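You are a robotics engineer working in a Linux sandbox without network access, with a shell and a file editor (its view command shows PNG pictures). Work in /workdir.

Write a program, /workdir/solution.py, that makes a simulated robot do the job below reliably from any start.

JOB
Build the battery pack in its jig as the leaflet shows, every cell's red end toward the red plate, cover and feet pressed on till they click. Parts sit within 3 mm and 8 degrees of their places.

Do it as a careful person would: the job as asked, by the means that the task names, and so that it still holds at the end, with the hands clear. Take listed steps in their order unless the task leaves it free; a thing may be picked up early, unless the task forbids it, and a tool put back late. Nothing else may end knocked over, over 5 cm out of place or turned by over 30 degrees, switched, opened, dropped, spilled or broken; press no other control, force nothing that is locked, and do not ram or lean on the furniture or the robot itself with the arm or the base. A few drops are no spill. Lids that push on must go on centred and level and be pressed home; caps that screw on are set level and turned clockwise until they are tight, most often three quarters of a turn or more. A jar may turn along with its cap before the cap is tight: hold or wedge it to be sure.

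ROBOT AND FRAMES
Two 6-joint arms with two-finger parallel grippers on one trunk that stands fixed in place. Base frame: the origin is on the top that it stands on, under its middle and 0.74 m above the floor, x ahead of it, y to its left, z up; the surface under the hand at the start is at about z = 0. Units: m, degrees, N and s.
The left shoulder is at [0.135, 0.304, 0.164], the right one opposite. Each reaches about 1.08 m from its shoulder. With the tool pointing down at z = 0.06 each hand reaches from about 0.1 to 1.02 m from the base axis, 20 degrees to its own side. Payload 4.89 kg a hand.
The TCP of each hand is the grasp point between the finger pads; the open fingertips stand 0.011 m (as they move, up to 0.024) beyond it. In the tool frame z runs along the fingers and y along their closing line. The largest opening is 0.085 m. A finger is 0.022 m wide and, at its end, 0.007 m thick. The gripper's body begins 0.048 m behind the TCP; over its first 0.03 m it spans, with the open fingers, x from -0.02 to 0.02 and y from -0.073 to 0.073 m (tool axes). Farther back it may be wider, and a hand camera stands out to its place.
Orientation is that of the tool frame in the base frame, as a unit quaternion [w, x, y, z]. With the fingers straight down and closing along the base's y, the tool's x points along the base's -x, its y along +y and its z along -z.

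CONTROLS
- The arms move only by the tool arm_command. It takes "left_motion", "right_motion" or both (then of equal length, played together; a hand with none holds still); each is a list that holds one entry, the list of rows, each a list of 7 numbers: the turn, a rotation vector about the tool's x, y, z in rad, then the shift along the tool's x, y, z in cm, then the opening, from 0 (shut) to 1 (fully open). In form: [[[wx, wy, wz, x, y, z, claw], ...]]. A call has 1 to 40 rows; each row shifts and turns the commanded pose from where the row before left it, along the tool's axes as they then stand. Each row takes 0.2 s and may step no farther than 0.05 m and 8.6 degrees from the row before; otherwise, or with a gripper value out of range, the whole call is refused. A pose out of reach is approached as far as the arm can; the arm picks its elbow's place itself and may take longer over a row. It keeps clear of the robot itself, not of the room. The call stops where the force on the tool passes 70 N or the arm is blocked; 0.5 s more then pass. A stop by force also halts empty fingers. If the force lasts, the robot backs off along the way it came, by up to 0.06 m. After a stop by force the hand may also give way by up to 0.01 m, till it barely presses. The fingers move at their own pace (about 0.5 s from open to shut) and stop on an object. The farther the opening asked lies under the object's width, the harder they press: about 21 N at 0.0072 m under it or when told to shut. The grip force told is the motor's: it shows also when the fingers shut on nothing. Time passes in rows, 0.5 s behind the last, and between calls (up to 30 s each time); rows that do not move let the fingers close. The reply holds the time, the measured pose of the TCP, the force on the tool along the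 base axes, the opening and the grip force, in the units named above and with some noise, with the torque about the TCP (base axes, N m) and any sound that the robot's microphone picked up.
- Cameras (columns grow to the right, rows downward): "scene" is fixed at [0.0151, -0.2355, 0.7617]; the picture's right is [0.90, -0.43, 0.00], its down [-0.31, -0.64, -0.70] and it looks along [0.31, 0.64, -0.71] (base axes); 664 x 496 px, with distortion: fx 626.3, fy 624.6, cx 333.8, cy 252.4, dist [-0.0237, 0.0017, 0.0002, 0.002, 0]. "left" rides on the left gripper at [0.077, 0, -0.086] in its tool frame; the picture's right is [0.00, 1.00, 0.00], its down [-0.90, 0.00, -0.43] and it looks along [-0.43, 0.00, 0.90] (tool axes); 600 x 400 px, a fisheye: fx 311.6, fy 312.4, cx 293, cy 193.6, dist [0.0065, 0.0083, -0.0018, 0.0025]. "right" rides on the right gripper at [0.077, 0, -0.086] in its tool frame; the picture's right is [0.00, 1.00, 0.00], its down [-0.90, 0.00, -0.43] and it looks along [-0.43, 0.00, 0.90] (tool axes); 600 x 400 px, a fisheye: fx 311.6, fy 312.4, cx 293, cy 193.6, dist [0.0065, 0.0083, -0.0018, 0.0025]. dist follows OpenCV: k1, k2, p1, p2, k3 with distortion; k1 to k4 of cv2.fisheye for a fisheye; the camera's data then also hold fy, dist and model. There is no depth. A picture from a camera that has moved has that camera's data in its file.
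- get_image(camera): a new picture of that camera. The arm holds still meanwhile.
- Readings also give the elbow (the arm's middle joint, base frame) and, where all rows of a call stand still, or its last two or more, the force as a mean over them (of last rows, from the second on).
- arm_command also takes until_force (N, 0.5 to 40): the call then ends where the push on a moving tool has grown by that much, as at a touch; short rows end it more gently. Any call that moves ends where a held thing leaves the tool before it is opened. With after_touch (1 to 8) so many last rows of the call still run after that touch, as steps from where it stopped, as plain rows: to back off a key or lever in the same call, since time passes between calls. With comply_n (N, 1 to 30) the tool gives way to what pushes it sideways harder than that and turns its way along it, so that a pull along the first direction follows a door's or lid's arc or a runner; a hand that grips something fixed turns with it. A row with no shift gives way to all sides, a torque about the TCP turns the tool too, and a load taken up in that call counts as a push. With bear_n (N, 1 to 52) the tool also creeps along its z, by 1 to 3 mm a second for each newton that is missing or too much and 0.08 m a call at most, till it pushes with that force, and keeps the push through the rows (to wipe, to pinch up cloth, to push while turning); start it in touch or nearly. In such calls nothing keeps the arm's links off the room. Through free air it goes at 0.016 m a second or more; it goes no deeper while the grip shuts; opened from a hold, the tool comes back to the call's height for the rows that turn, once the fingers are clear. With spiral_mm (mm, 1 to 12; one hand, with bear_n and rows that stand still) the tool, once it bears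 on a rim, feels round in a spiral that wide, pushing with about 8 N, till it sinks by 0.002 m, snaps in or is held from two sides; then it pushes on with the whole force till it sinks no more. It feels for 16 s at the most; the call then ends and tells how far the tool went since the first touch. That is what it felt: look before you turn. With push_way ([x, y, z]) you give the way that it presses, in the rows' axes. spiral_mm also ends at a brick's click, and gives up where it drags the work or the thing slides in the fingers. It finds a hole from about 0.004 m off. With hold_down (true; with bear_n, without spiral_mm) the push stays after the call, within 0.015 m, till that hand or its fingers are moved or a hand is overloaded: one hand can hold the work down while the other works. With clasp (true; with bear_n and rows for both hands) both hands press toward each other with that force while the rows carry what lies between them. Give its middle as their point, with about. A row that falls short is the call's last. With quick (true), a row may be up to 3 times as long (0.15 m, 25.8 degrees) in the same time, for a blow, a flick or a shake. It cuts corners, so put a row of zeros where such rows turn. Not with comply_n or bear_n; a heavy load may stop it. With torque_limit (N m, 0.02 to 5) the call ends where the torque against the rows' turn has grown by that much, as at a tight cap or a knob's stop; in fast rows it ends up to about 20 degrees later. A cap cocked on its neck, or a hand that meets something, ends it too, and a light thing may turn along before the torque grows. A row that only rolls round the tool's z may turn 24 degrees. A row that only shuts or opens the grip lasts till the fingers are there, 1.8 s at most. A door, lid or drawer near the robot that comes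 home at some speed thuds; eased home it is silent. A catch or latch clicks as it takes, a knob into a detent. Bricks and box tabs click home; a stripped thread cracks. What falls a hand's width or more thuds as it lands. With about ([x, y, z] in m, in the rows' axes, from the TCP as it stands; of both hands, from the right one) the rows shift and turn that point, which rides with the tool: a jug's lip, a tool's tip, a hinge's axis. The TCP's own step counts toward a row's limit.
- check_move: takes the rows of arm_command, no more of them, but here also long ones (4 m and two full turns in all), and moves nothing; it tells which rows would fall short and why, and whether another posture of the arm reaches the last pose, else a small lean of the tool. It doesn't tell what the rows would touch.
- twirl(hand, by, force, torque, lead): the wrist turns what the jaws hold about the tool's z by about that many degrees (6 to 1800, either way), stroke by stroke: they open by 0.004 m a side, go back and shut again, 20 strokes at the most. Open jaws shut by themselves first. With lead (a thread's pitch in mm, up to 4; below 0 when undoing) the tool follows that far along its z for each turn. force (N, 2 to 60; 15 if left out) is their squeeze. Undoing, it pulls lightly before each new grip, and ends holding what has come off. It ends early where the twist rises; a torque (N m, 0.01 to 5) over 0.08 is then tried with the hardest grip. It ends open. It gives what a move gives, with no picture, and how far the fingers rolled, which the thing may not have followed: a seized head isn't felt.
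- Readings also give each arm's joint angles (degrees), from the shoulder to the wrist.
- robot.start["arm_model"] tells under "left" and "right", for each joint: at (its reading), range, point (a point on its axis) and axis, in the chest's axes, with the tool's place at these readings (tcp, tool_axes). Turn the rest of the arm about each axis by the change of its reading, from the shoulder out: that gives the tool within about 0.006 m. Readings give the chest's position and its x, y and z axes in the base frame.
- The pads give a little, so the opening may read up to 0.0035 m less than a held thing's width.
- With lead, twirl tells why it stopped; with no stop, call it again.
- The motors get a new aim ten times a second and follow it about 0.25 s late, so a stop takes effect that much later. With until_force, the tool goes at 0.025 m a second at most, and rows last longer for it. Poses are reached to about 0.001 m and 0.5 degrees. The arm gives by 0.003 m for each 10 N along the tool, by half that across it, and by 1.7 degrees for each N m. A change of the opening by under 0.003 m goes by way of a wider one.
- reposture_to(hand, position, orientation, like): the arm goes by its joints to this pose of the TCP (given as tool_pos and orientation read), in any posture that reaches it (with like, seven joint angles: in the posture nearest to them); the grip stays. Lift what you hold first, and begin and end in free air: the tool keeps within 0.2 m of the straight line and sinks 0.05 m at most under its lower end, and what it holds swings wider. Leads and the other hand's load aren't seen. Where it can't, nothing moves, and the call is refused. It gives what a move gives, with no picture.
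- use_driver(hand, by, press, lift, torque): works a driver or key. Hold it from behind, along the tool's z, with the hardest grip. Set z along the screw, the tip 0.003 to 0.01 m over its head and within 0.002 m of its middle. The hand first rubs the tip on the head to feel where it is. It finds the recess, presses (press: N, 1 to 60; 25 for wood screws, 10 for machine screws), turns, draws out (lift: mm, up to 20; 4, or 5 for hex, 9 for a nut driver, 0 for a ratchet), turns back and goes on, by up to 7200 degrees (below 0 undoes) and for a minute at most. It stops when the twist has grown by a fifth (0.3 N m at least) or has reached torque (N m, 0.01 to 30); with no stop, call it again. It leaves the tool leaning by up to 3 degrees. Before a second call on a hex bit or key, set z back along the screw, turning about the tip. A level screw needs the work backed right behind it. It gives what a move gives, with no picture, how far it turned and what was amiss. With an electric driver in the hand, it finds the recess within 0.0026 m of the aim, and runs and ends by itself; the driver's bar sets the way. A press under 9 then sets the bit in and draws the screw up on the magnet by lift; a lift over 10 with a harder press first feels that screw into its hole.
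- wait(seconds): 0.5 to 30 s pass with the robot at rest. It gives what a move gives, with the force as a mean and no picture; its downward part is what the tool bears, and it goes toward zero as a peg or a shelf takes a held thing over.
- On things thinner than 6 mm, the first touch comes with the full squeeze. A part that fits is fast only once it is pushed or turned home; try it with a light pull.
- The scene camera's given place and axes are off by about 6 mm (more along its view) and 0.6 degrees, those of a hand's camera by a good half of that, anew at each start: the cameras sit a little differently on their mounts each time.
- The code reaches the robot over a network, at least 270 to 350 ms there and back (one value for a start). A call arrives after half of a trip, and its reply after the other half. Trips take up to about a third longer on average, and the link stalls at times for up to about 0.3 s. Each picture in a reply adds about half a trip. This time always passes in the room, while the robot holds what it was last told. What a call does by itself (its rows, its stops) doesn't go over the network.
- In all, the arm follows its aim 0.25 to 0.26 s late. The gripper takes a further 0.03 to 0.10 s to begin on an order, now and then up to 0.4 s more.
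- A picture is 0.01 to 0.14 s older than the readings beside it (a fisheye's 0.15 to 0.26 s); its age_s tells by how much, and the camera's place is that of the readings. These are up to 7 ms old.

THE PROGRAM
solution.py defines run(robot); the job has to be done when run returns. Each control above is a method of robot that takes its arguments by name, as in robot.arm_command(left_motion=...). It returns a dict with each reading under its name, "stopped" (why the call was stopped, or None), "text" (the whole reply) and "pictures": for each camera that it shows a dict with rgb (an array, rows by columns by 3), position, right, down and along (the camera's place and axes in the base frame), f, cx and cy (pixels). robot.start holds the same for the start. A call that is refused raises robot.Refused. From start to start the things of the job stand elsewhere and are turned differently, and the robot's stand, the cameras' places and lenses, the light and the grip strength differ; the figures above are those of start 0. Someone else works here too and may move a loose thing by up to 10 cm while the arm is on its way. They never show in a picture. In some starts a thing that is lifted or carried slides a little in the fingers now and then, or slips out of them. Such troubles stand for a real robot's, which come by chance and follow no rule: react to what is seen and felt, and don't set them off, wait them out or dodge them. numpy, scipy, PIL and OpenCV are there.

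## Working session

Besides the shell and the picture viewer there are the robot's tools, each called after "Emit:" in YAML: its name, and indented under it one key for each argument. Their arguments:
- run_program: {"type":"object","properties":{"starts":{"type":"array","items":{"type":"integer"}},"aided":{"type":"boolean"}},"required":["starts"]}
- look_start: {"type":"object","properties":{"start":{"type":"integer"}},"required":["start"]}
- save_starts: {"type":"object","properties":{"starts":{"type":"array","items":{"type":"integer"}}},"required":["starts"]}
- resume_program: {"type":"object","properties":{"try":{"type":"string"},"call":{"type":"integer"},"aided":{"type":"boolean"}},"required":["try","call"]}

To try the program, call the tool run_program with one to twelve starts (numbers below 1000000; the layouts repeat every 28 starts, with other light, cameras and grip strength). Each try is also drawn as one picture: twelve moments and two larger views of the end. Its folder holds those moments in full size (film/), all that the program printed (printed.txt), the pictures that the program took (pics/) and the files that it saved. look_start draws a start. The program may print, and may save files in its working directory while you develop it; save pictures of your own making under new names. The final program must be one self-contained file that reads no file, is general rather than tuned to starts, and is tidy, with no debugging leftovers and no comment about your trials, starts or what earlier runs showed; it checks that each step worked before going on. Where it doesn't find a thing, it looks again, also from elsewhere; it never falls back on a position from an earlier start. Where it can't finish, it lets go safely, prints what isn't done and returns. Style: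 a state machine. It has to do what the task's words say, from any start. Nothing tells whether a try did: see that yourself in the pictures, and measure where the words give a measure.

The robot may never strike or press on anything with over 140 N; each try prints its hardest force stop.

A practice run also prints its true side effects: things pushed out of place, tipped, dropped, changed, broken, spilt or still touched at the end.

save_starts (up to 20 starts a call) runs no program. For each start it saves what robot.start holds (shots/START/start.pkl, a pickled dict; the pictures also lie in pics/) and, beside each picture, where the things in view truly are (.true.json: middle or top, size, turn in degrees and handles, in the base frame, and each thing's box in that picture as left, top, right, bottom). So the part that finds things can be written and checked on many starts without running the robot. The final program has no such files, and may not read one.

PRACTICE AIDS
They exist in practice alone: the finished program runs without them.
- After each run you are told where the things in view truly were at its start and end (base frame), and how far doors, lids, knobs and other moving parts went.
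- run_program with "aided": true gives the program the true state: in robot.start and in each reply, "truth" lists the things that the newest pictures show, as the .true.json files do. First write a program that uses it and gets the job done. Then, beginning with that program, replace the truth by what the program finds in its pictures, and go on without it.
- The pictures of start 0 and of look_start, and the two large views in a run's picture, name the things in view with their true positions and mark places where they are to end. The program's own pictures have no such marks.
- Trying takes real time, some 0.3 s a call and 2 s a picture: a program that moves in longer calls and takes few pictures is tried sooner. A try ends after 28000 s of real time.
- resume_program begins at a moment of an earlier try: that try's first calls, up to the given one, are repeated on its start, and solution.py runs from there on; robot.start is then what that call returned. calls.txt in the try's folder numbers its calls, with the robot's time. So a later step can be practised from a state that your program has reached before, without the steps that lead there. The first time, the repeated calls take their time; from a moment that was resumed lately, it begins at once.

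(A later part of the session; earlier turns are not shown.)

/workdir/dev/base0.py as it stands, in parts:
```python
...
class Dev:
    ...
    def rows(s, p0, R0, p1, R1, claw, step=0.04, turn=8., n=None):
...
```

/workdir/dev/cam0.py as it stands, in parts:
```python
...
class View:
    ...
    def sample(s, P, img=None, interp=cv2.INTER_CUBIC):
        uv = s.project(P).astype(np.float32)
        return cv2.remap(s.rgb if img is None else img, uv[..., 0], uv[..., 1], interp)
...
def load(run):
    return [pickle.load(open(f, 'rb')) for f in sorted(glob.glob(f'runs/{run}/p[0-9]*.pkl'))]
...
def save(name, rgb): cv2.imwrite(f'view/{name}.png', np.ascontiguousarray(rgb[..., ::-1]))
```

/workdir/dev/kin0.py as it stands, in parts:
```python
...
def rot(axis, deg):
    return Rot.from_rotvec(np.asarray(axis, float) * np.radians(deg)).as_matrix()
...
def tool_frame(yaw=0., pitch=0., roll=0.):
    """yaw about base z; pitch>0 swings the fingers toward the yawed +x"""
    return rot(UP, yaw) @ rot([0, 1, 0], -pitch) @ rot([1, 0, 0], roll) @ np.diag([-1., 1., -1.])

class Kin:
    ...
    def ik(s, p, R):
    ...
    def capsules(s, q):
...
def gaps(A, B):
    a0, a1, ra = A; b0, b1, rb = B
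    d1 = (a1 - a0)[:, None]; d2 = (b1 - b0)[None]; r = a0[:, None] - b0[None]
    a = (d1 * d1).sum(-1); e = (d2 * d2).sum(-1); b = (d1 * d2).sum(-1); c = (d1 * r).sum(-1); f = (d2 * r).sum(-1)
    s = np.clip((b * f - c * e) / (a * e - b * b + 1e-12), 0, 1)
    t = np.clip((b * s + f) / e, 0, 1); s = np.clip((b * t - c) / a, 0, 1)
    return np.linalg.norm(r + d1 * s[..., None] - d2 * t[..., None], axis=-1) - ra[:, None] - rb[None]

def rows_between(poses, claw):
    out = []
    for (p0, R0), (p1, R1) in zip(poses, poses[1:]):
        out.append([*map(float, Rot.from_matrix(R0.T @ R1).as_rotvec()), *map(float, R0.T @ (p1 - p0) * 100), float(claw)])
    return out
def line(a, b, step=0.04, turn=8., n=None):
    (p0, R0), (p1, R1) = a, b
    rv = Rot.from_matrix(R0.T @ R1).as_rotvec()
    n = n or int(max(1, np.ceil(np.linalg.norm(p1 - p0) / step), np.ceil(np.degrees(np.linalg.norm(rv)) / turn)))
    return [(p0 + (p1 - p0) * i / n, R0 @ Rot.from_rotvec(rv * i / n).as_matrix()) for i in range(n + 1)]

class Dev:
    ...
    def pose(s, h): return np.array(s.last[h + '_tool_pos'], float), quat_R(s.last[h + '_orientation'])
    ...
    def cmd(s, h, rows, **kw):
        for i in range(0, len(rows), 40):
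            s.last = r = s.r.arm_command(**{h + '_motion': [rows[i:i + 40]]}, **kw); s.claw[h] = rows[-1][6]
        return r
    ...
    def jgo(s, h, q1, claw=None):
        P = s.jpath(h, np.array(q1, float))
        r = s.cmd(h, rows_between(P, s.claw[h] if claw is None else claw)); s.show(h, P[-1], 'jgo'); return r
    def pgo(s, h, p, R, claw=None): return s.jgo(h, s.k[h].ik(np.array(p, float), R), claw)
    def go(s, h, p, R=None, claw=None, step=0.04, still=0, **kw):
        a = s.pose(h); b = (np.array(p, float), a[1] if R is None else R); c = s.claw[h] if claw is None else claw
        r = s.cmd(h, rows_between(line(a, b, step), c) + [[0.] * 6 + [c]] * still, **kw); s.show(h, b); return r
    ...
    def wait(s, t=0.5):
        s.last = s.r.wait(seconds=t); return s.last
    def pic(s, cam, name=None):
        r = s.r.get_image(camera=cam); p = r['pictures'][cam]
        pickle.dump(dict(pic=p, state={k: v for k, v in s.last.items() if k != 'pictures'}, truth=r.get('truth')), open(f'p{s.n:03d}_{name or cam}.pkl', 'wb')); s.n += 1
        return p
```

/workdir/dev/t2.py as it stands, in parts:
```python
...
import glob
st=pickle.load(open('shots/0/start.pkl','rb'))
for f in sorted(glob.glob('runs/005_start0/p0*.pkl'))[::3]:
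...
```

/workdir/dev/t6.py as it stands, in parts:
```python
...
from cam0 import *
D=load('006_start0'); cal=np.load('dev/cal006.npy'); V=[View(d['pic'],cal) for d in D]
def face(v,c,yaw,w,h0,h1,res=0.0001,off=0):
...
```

View /workdir/view/a.png

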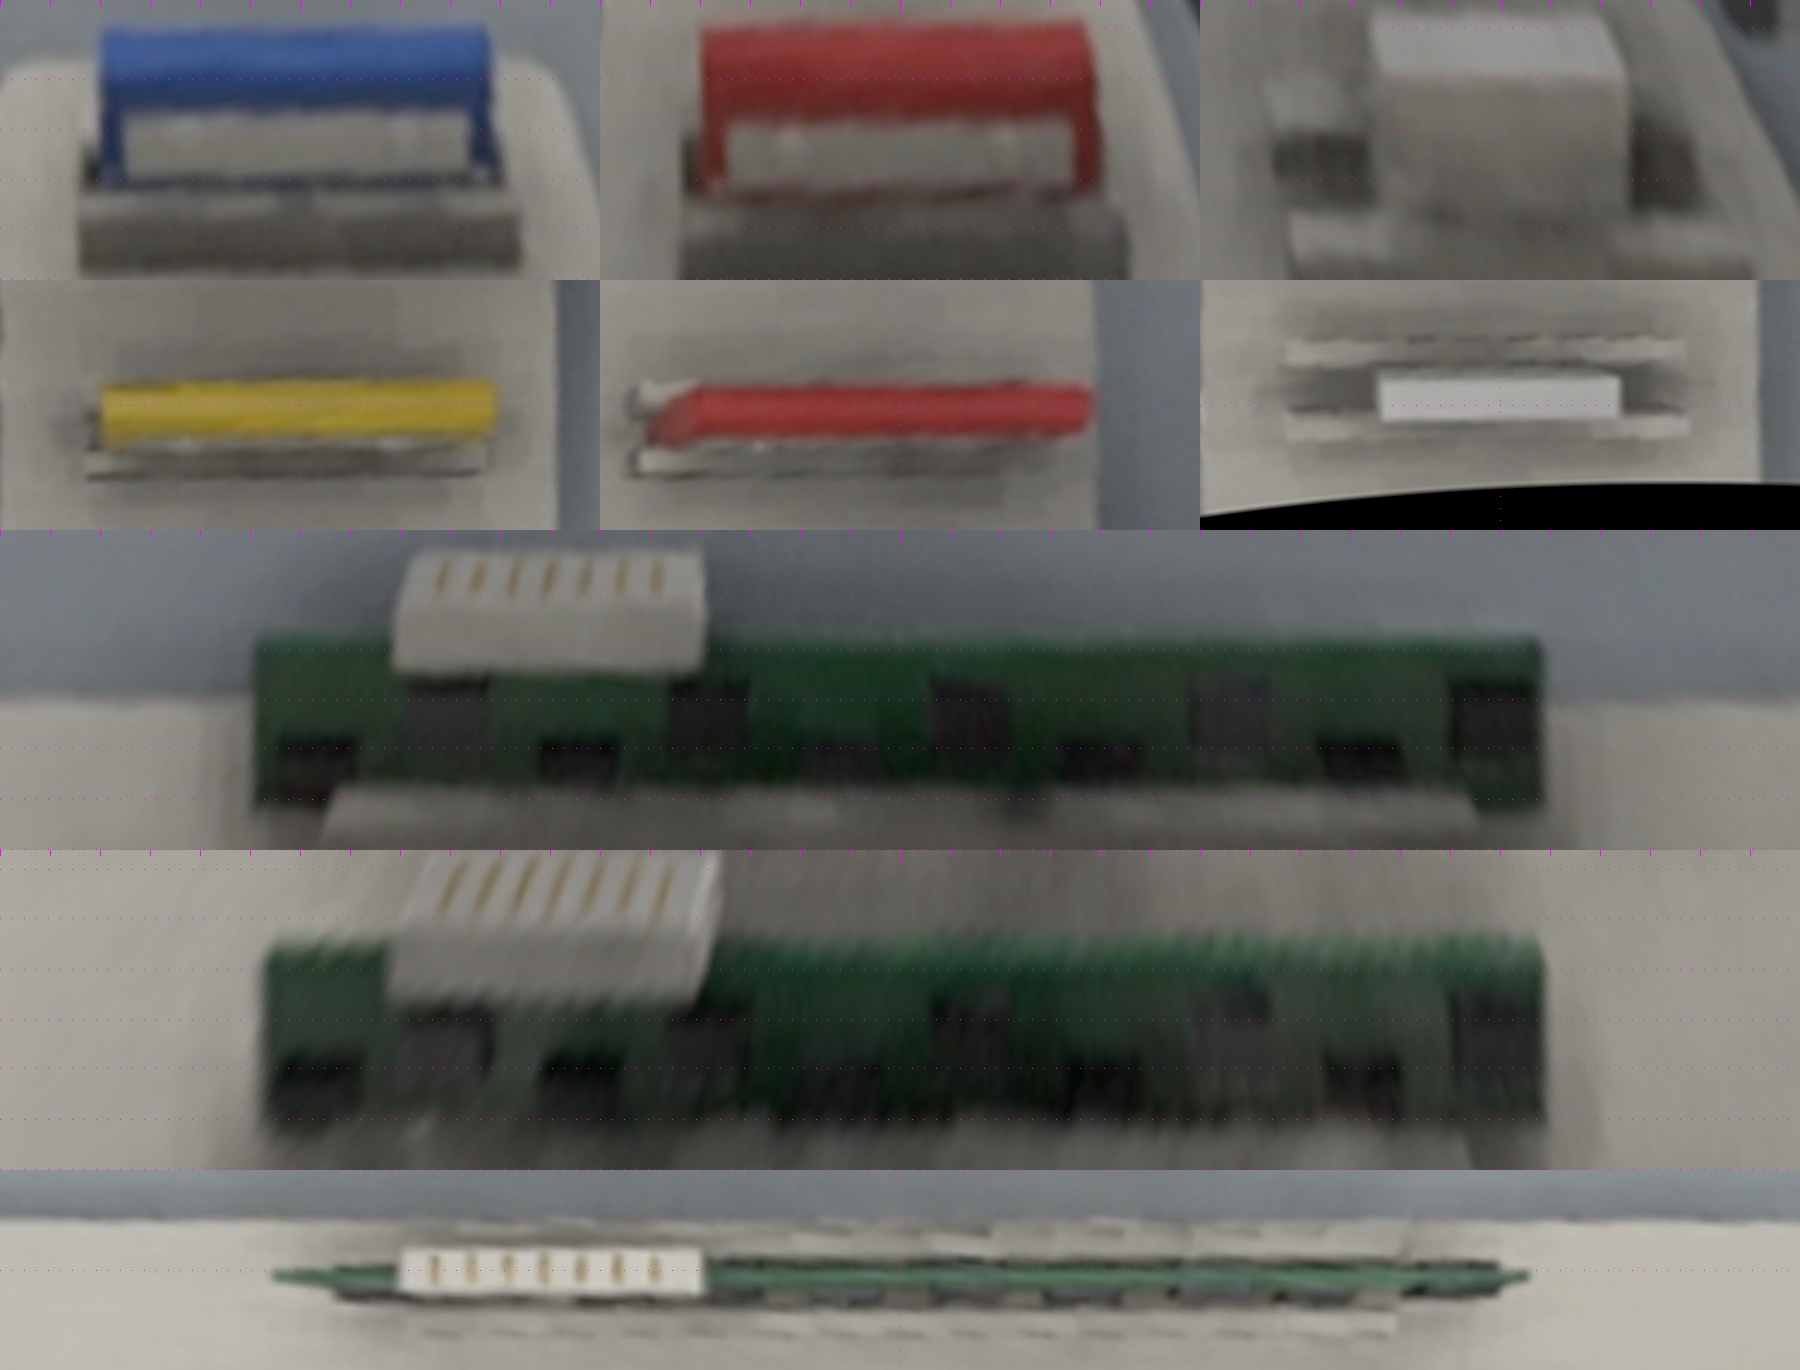

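```bash
cd /workdir; cat > dev/t7.py <<'EOF'
import sys; sys.path.insert(0,'dev')
from cam0 import *
from kin0 import *
D=load('006_start0'); cal=np.load('dev/cal006.npy'); V=[View(d['pic'],cal) for d in D]
def prof(v,axis,a0,a1,b0,b1,z,res=0.0002):
    a=np.arange(a0,a1,res); A,B=np.meshgrid(a,np.linspace(b0,b1,20))
    P=np.stack([A,B,A*0+z] if axis=='x' else [B,A,A*0+z],-1)
    return a,v.sample(P,v.rgb.astype(np.float32).mean(-1)).mean(0)
W=1700; rows=[]
def plot(a,ps,lo,hi,step=0.001,lab=5):
    im=np.full((190,W,3),255,np.uint8); X=lambda t:((t-a[0])/(a[-1]-a[0])*W)
    for t in np.arange(np.ceil(a[0]/step)*step,a[-1],step):
        big=round(t/step)%lab==0; cv2.line(im,(int(X(t)),0),(int(X(t)),190),(170,170,170) if big else (225,225,225))
        if big: cv2.putText(im,f'{t*1000:.0f}',(int(X(t))-12,185),0,0.45,(0,0,0))
    for p,c in zip(ps,[(255,0,0),(0,150,0),(0,0,255),(200,0,200)]):
        cv2.polylines(im,[np.int32(np.c_[X(a),170-(p-lo)/(hi-lo)*170])],False,c,1,cv2.LINE_AA)
    rows.append(im)
def pp(vs,*args,lo=5,hi=70,**kw):
    r=[prof(V[i],*args) for i in vs]; plot(r[0][0],[x[1] for x in r],lo,hi,**kw)
pp([1,6,7],'x',0.205,0.275,0.21,0.232,0.018)
pp([0,8,10],'y',0.095,0.2,0.26,0.262,0.0178)
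pp([2,5,12],'y',0.25,0.345,0.26,0.262,0.0178)
pp([0,8,7],'y',0.095,0.2,0.229,0.233,0.0145)
pp([2,5,6],'y',0.25,0.345,0.229,0.233,0.0145)
pp([26,27,29],'y',0.5,0.62,0.28,0.32,0.0,lo=40,hi=150,step=0.002)
pp([24,25,23],'x',0.48,0.6,0.36,0.4,0.0,lo=40,hi=150,step=0.002)
save('a',np.vstack(rows))
st=pickle.load(open('shots/0/start.pkl','rb')); K={h:Kin(st,h) for h in ('left','right')}
names='base sh bulge upper elbow fore w1 w2 w3 grip cam knuck fing'.split()
for h,P,text,ql,qr in pickle.load(open('runs/006_start0/probes.pkl','rb')):
    m=re.search(r'\(row (\d+): (.*?);',text)
    if not m: 
        g=min(gaps(K[h].capsules(K[h].ik(*p)),K['left'].capsules(ql))[(slice(None),slice(None)) if h=='right' else (slice(6,None),slice(0,4))].min() for p in P[1:] if K[h].ik(*p) is not None); print(h[0],'free',round(g*1000),end=' | '); continue
    i=int(m.group(1)); o=[]
    for p in (P[i-1],P[i]):
        q=K[h].ik(*p)
        if q is None: o.append('noik'); continue
        A=K[h].capsules(q)
        if h=='right': G=gaps(A,K['left'].capsules(ql))
        else:
            G=gaps(A,A); 
            for a in range(13):
                for b in range(13):
                    if not(a>=5 and b<=(5 if a>=9 else 3 if a>=6 else 2)): G[a,b]=1
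        a,b=np.unravel_index(G.argmin(),G.shape); o.append(f'{G.min()*1000:.0f}')
    print(h[0],i,m.group(2)[-10:],'/'.join(o),names[a],names[b],'' if q is None else int(q[2]),end=' | ')
EOF
python3 dev/t7.py
```

```text
r 15  other arm 27/21 knuck bulge 89 | r 7  other arm 35/30 knuck bulge 104 | r 20  other arm 28/22 grip bulge 77 | r 15 bot's body 39/33 knuck base 72 | r 20  other arm 26/20 knuck sh 30 | r 19 bot's body 22/16 knuck base 50 | r 18  other arm 27/20 knuck sh 46 | r 8  other arm 32/26 grip bulge 97 | r 20 bot's body 22/16 knuck base 63 | r 17 bot's body 31/24 knuck base 54 | r 16  other arm 32/27 knuck bulge 91 | r 12  other arm 18/11 cam bulge 75 | r 21  other arm 9/3 cam sh 45 | r 20  other arm 2/-5 cam sh 38 | r 15  other arm 17/10 cam bulge 75 | r 19  other arm 19/13 cam sh 49 | r 20 bot's body 18/12 knuck base 37 | r 12  other arm 15/9 cam bulge 72 | r 17  other arm 17/11 grip bulge 76 | r 19 bot's body 32/25 knuck sh 45 | r 20  other arm 25/18 knuck sh 42 | r 16  other arm 17/12 cam bulge 74 | r 20  other arm 9/3 cam sh 44 | r 16  other arm 12/5 cam bulge 72 | r 20 bot's body 38/31 knuck sh 80 | r 16 bot's body 32/26 knuck base 67 | r 19  other arm 18/12 cam bulge 63 | r 22  other arm 35/28 grip sh 59 | r 15  other arm 19/12 cam sh 68 | r 13  other arm 40/35 grip bulge 80 | r 15  other arm 26/21 knuck bulge 89 | r 19 bot's body 28/21 grip sh 45 | r 18  other arm 27/20 knuck sh 80 | r 17  other arm 19/12 cam sh 50 | r 19  other arm 34/27 grip bulge 69 | r 17  other arm 13/7 knuck bulge 60 | r 10  other arm 36/31 grip bulge 96 | r 17  other arm 1/-5 cam bulge 66 | r 12  other arm 36/32 grip bulge 94 | r 16 bot's body 35/28 knuck base 80 | r 19 bot's body 23/16 knuck sh 41 | r 19  other arm 31/25 grip bulge 82 | r 12  other arm 17/11 cam sh 64 | r 17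  other arm 37/30 grip sh 51 | r 3  other arm 21/16 cam bulge 91 | r 13  other arm 28/22 grip bulge 89 | r 18  other arm 0/-6 cam sh 35 | r 14  other arm 33/29 grip bulge 83 | r 14  other arm 7/1 cam bulge 76 | r 17  other arm 19/12 cam sh 47 | l 23 bot's body 14/6 cam bulge 150 | l free 40 | l 16 bot's body 41/35 w1 sh 159 | l 9 bot's body 37/31 w1 sh 160 | l 30 bot's body 8/-0 knuck bulge 153 | l 11 bot's body 40/34 w1 sh 159 | l 27 bot's body 14/7 cam bulge 150 | l 29 bot's body 23/15 cam bulge 156 | l free 29 | l 19 bot's body 38/33 w1 sh 159 | l 21 bot's body 40/36 w1 sh 158 | l 21 bot's body 39/36 w1 sh 158 | l 16 bot's body 42/36 w1 sh 159 | l 23 bot's body 38/32 w1 sh 159 | l 11 bot's body 38/31 w2 upper 160 | l 30 bot's body 34/29 knuck bulge 159 | l 12 bot's body 41/34 w1 sh 159 | l 14 bot's body 18/7 cam bulge 158 | l 29 bot's body 34/28 knuck bulge 158 | l 19 bot's body 40/34 w1 sh 159 | l 9 bot's body 36/30 w1 sh 160 | l 24 bot's body 17/8 cam bulge 155 | l 31 bot's body 15/9 cam bulge 149 | l 25 bot's body 14/6 cam bulge 153 | l 22 bot's body 37/29 knuck bulge 156 | l 18 bot's body 41/36 w1 sh 159 | l 14 bot's body 39/35 w1 sh 158 | l 23 bot's body 25/16 cam bulge 158 | l 22 bot's body 13/5 cam bulge 152 | l 12 bot's body 43/37 w1 sh 159 | l 24 bot's body 42/36 w1 sh 159 | l 23 bot's body 40/35 w1 sh 159 | l 9 bot's body 40/34 w2 upper 160 | l 10 bot's body 38/34 w1 sh 159 | l 22 bot's body 11/1 cam bulge 155 | l 22 bot's body 14/5 cam bulge 153 | l 25 bot's body 33/24 knuck bulge 154 | l 5 bot's body 36/29 w2 upper 160 | l 17 bot's body 43/37 w1 sh 159 | l 30 bot's body 10/2 cam bulge 151 | l 22 bot's body 31/23 knuck bulge 148 | l 17 bot's body 34/27 w2 upper 161 | l 22 bot's body 10/0 cam bulge 153 | l 16 bot's body 40/35 w1 sh 159 | l 26 bot's body 17/10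 cam bulge 150 | l 14 bot's body 35/29 w1 sh 160 | l 11 bot's body 34/27 w2 upper 161 | l 18 bot's body 12/2 cam bulge 156 | l 22 bot's body 37/30 knuck bulge 151 | l 14 bot's body 39/34 w1 sh 159 | l 26 bot's body 12/6 cam bulge 148 | l 28 bot's body 13/5 cam bulge 159 | l 17 bot's body 41/35 w1 sh 159 | l 11 bot's body 37/31 w1 sh 160 | l 18 bot's body 35/25 knuck bulge 158 | l 20 bot's body 40/35 w1 sh 158 | l 12 bot's body 41/35 w2 upper 159 | l 28 bot's body 45/39 w1 sh 159 | l free 25 | l 16 bot's body 35/29 w1 sh 160 | l 26 bot's body 37/34 w1 sh 158 | l 11 bot's body 41/35 w1 sh 159 | l free 19 | l 22 bot's body 40/36 w1 sh 158 | l 20 bot's body 42/34 knuck bulge 154 | l 20 bot's body 33/24 knuck bulge 153 | l 29 bot's body 10/4 cam bulge 155 | l 26 bot's body 35/26 knuck bulge 147 | l 19 bot's body 42/36 w1 sh 159 | l 22 bot's body 32/23 knuck bulge 157 | l free -55 | l 30 bot's body 22/14 knuck bulge 152 | l 10 bot's body 41/37 w1 sh 158 | l 16 bot's body 37/30 cam bulge 159 | l 8 bot's body 39/33 w1 sh 160 | l 23 bot's body 42/38 w1 sh 158 | l 22 bot's body 41/37 w1 sh 158 | l 21 bot's body 35/26 cam bulge 159 | l 13 bot's body 40/34 w2 upper 159 | l 28 bot's body 32/24 knuck bulge 157 | l 10 bot's body 38/32 w2 upper 160 | l 24 bot's body 29/21 knuck bulge 149 | l 9 bot's body 39/32 w2 upper 160 | l 20 bot's body 30/20 cam bulge 151 | l 22 bot's body 29/20 knuck bulge 153 | l 16 bot's body 42/37 w1 sh 158 | l 26 bot's body 39/35 w1 sh 158 | l 14 bot's body 40/35 w1 sh 159 | l 20 bot's body 29/16 knuck bulge 157 | l 18 bot's body 23/14 cam bulge 157 | 
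```

View /workdir/view/a.png

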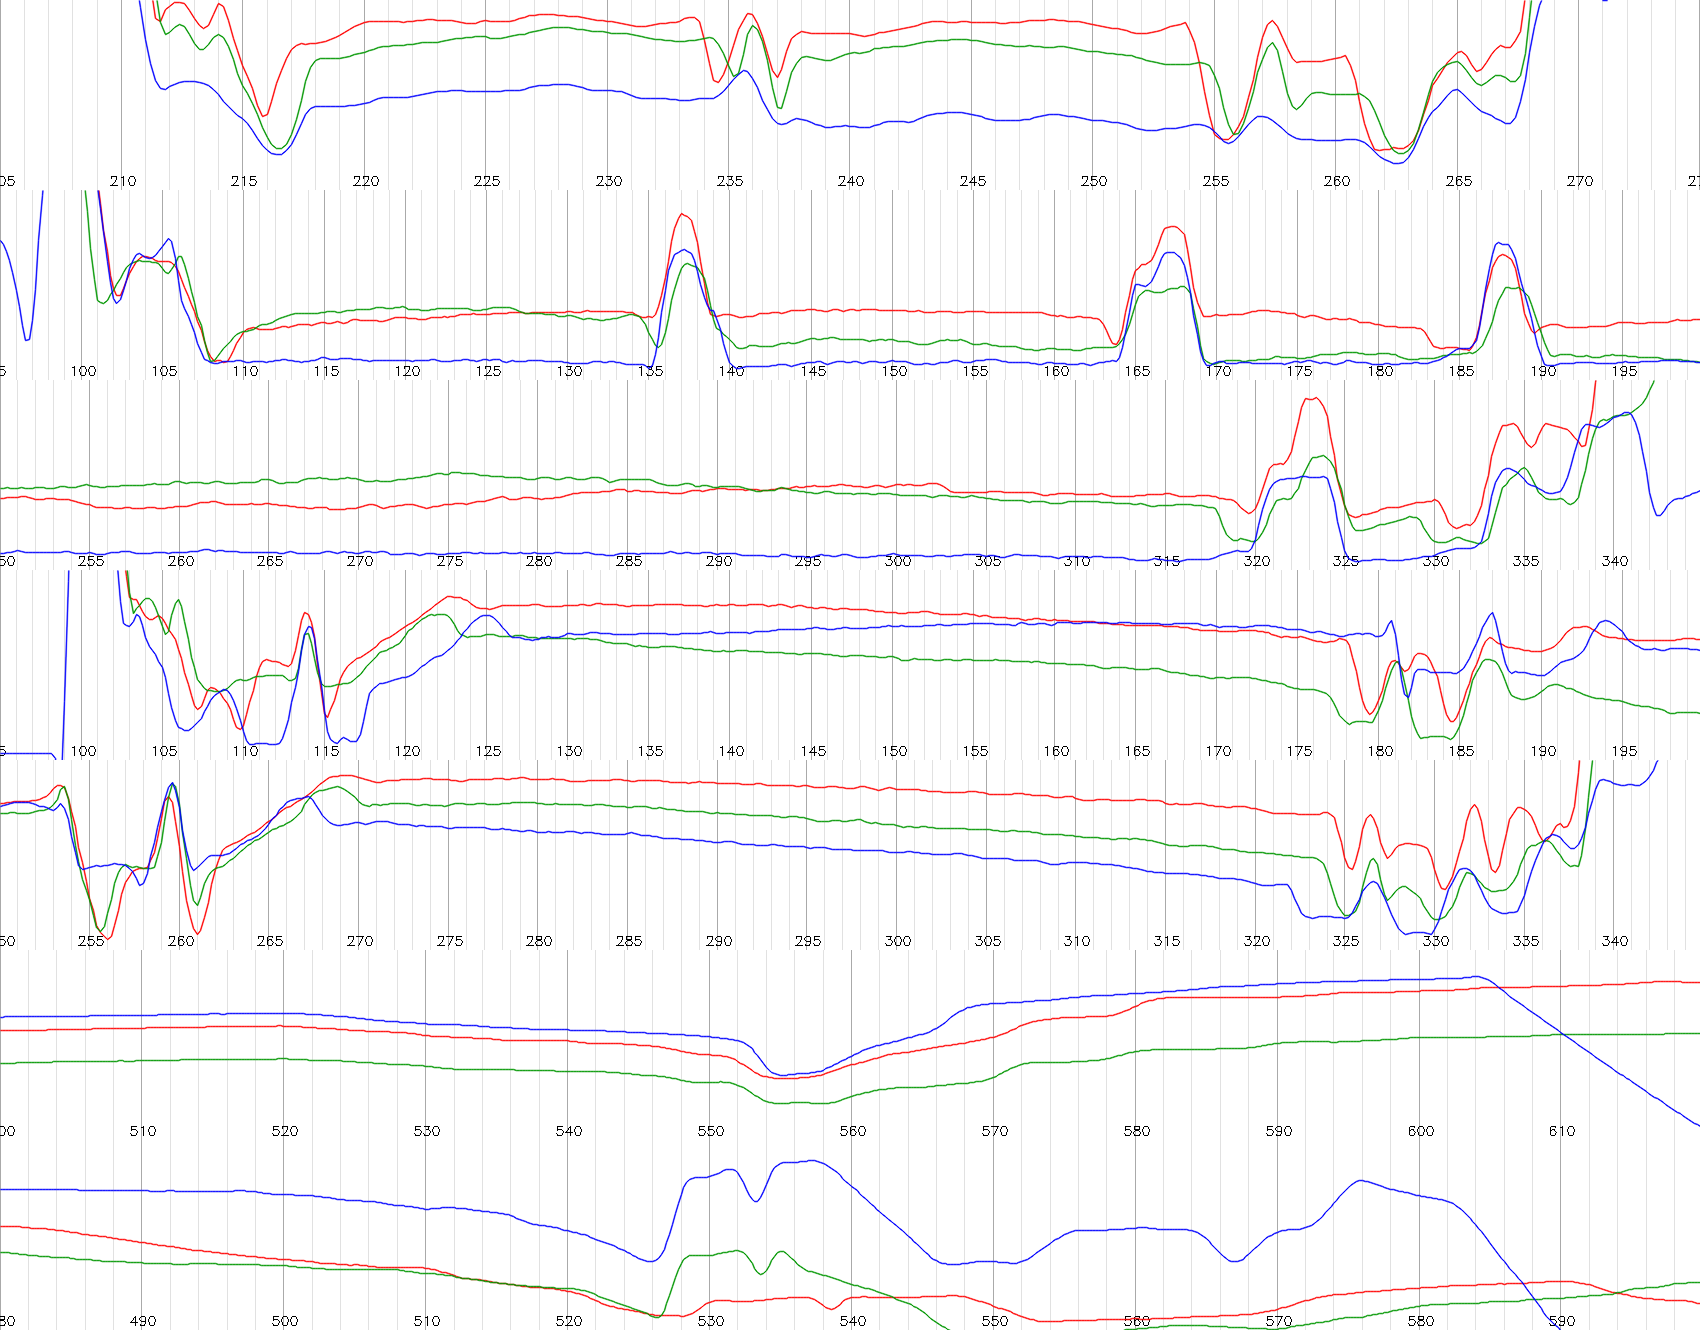

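```bash
cd /workdir; cat dev/kin0.py > solution.py; cat >> solution.py <<'EOF'

def run(robot):
    d = Dev(robot)
    d.pgo('right', [0.38, -0.2, 0.3], tool_frame(0))
    d.jgo('left', [30, -15, 50, 35, 90, 30])
    h = 'right'
    A = np.array([0.24, 0.22, 0.08]); R = tool_frame(0)
    d.pgo(h, A, R); d.wait()
    log = []
    def rec(tag):
        log.append((tag, {k: v for k, v in d.last.items() if k not in ('pictures', 'truth')}))
    rec('start')
    for v, n in (([0.02, 0, 0], 20), ([-0.02, 0, 0], 20), ([0, 0.02, 0], 20), ([0, -0.02, 0], 20), ([0, 0, 0.02], 20), ([0, 0, -0.02], 20)):
        for i in range(n):
            d.cmd(h, [[0, 0, 0, *v, 1.]]); rec(('tiny', v))
    for v, n in (([0.02, 0, 0], 10), ([0, 0.02, 0], 10), ([0, 0, 0.02], 10)):
        for i in range(n):
            d.cmd(h, [[0, 0, 0, *v, 1.]], until_force=10); rec(('force', v))
    for i in range(4):
        for s in (1, -1):
            d.cmd(h, [[0, 0, 0, 0, 0, -3 * s, 1.]]); rec(('big', [0, 0, -3 * s]))
    for i in range(4):
        for s in (1, -1):
            d.cmd(h, [[0, 0, 0, 0, -3 * s, 0, 1.]] * 3); rec(('big', [0, -9 * s, 0]))
    pickle.dump(log, open('log.pkl', 'wb'))
    # finger length
    d.pgo(h, [0.15, 0.1, 0.06], tool_frame(0))
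    for c in (0., 0.1, 0.25, 0.5, 0.75, 0.85):
        d.go(h, [0.15, 0.1, 0.035], tool_frame(0), claw=c, still=3)
        d.pic(h)
        d.go(h, [0.15, 0.1, 0.005], tool_frame(0), step=0.001, until_force=3)
        r = d.wait(); print('touch', c, r['right_tool_pos'], r['right_mean force'], r['right_gripper_width'])
        d.go(h, [0.15, 0.1, 0.035], tool_frame(0))
    print(d.last['text'])
    rng = np.random.default_rng(2); out = []
    def probe(h, via, a, b, c):
        P = [d.pose(h)] + via + line(a, b, n=36)
        r = robot.check_move(**{h + '_motion': [rows_between(P, c)]})
        out.append((h, P, r['text'], d.q('left'), d.q('right'), c))
    for c in (0.1, 0.55):
        d.pgo(h, [0.33, 0.3, 0.12], tool_frame(90), claw=c)
        for i in range(70):
            t = rng.uniform(-0.6, 0.4); u = np.array([np.cos(t), np.sin(t), 0])
            R = rot([-u[1], u[0], 0], rng.uniform(-5, 45)) @ rot([1, 0, 0], rng.uniform(0, 20)) @ tool_frame(np.degrees(t) + rng.choice([0, 90, 180]) + rng.uniform(-25, 25)); z = rng.uniform(0.03, 0.06)
            cc = np.array([0.06, 0.42, z])
            probe(h, [], (cc + u * 0.2, R), (cc + u * 0.056, R), c)
    pickle.dump(out, open('probes.pkl', 'wb'))
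EOF
```

```text
(no output)
```

Emit:
run_program:
  starts: [0]
  aided: true

```text
start 0: the program ran to its end; ended at 283 s after 343 calls; force stops 0; side effects: none; picture: runs/007_start0/film.png
truly, at the start (base frame, m): black contact plate middle [0.273, 0.422, 0.013], turned -6.0 degrees; blue contact plate middle [0.194, 0.43, 0.013], turned -6.0 degrees; yellow contact plate middle [0.313, 0.418, 0.013], turned -6.0 degrees; red contact plate middle [0.233, 0.426, 0.013], turned -6.0 degrees; green protection board middle [0.391, 0.225, 0.016], turned -85.0 degrees; white thermal fuse middle [0.353, 0.414, 0.013], turned -96.0 degrees; teal lithium cell middle [0.324, 0.317, 0.013], turned 5.0 degrees; teal lithium cell middle [0.327, 0.278, 0.013], turned 5.0 degrees; teal lithium cell middle [0.331, 0.239, 0.013], turned -175.0 degrees; teal lithium cell middle [0.334, 0.2, 0.013], turned 5.0 degrees; teal lithium cell middle [0.338, 0.161, 0.013], turned -175.0 degrees; teal lithium cell middle [0.341, 0.123, 0.013], turned 5.0 degrees; pack cover middle [0.472, 0.194, 0.009], turned -86.0 degrees; pack foot middle [0.497, 0.338, 0.006], turned -93.0 degrees; pack foot middle [0.395, 0.528, 0.006], turned -101.0 degrees; battery leaflet middle [0.622, 0.255, 0.133], turned -90.0 degrees
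truly, at the end (base frame, m): black contact plate middle [0.273, 0.422, 0.013], turned -6.0 degrees; blue contact plate middle [0.194, 0.43, 0.013], turned -6.0 degrees; yellow contact plate middle [0.313, 0.418, 0.013], turned -6.0 degrees; red contact plate middle [0.233, 0.426, 0.013], turned -6.0 degrees; green protection board middle [0.391, 0.225, 0.016], turned -85.0 degrees; white thermal fuse middle [0.353, 0.414, 0.013], turned -96.0 degrees; teal lithium cell middle [0.324, 0.317, 0.013], turned 5.0 degrees; teal lithium cell middle [0.327, 0.278, 0.013], turned 5.0 degrees; teal lithium cell middle [0.331, 0.239, 0.013], turned -175.0 degrees; teal lithium cell middle [0.334, 0.2, 0.013], turned 5.0 degrees; teal lithium cell middle [0.338, 0.161, 0.013], turned -175.0 degrees; teal lithium cell middle [0.341, 0.123, 0.013], turned 5.0 degrees; pack cover middle [0.472, 0.194, 0.009], turned -86.0 degrees; pack foot middle [0.497, 0.338, 0.006], turned -93.0 degrees; pack foot middle [0.395, 0.528, 0.006], turned -101.0 degrees; cell rest middle [0.347, 0.221, 0.005], turned -85.0 degrees
0 t 218.8 {'left_mean force': [0.05, -0.17, 0.07], 'right_mean force': [-0.05, 0.0, 0.27]}
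go r [0.15  0.1   0.005] err [-0.6  2.7 13. ] [-0.11  0.11  0.  ] stopped in row 19 (right hand): the force on the tool changed by as much as was asked; the commanded pose now lies on the row's line, as far along as the tool got F [0.5, -0.4, 0.4] w 0.0644 0.0 t 223.8 {'stopped in row 19 (right hand)': "the force on the tool changed by as much as was asked; the commanded pose now lies on the row's line, as far along as the tool got"}
touch 0.75 [0.1494, 0.1027, 0.018] [0.25, -0.15, 0.96] 0.0644
go r [0.15  0.1   0.035] err [-0.3 -1.  -0.9] [-0.11  0.11  0.  ]  F [0.0, 0.6, -0.3] w 0.0644 0.0 t 226.2 
go r [0.15  0.1   0.035] err [-0.3  0.   0.4] [-0.11  0.11  0.  ]  F [-1.0, 0.3, 0.6] w 0.0725 0.0 t 227.8 {'left_mean force': [0.14, 0.1, -0.08], 'right_mean force': [0.0, -0.24, -0.03]}
go r [0.15  0.1   0.005] err [-0.9  0.4 10.3] [-0.11  0.11  0.  ] stopped in row 24 (right hand): the force on the tool changed by as much as was asked; the commanded pose now lies on the row's line, as far along as the tool got F [-0.1, -0.3, 0.5] w 0.0725 0.0 t 233.8 {'stopped in row 24 (right hand)': "the force on the tool changed by as much as was asked; the commanded pose now lies on the row's line, as far along as the tool got"}
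touch 0.85 [0.1492, 0.1005, 0.0153] [-0.61, -0.37, 0.75] 0.0725
go r [0.15  0.1   0.035] err [ 0.3  1.4 -0.3] [-0.11  0.11  0.  ]  F [-0.6, 0.0, 0.8] w 0.0725 0.2 t 236.1 
time: 236.1
left_tool_pos: [0.1786, 0.1984, 0.6508]
left_orientation: [0.0, 0.0, 1.0, 0.0]
left_contact_force: [0.2, 0.0, 0.5]
left_torque: [0.02, 0.0, 0.02]
left_gripper_width: 0.0853
left_gripper_force: 0.0
left_joint angles: [29.6, -15.6, 0.0, 51.0, 35.4, 90.0, 29.6]
left_elbow: [-0.0434, 0.4706, 0.5744]
right_tool_pos: [0.1503, 0.1014, 0.0347]
right_orientation: [-0.001, 0.0, 1.0, -0.001]
right_contact_force: [-0.6, 0.0, 0.8]
right_torque: [0.01, -0.01, 0.01]
right_gripper_width: 0.0725
right_gripper_force: 0.2
right_joint angles: [65.5, 19.9, 0.0, 117.0, 136.8, 90.0, 65.5]
right_elbow: [0.1119, -0.2866, 0.5642]
right joints allow a turn about the tool's z of: [110.0, -240.0]
chest position: [-0.0001, 0.0001, 0.1641]
chest axes: [[1.0, 0.0, 0.0], [0.0, 1.0, 0.0], [0.0, 0.0, 1.0]]
jgo r [0.33 0.3  0.12] err [ 0.6 -2.4 -0. ] [ 0.24 -0.4   0.08]  F [0.3, 0.3, 0.6] w 0.0083 0.1 t 239.2 
jgo r [0.33 0.3  0.12] err [0.3 0.2 1. ] [-0.08  0.24  0.  ]  F [0.3, 0.8, 0.2] w 0.0471 0.1 t 261.9
```

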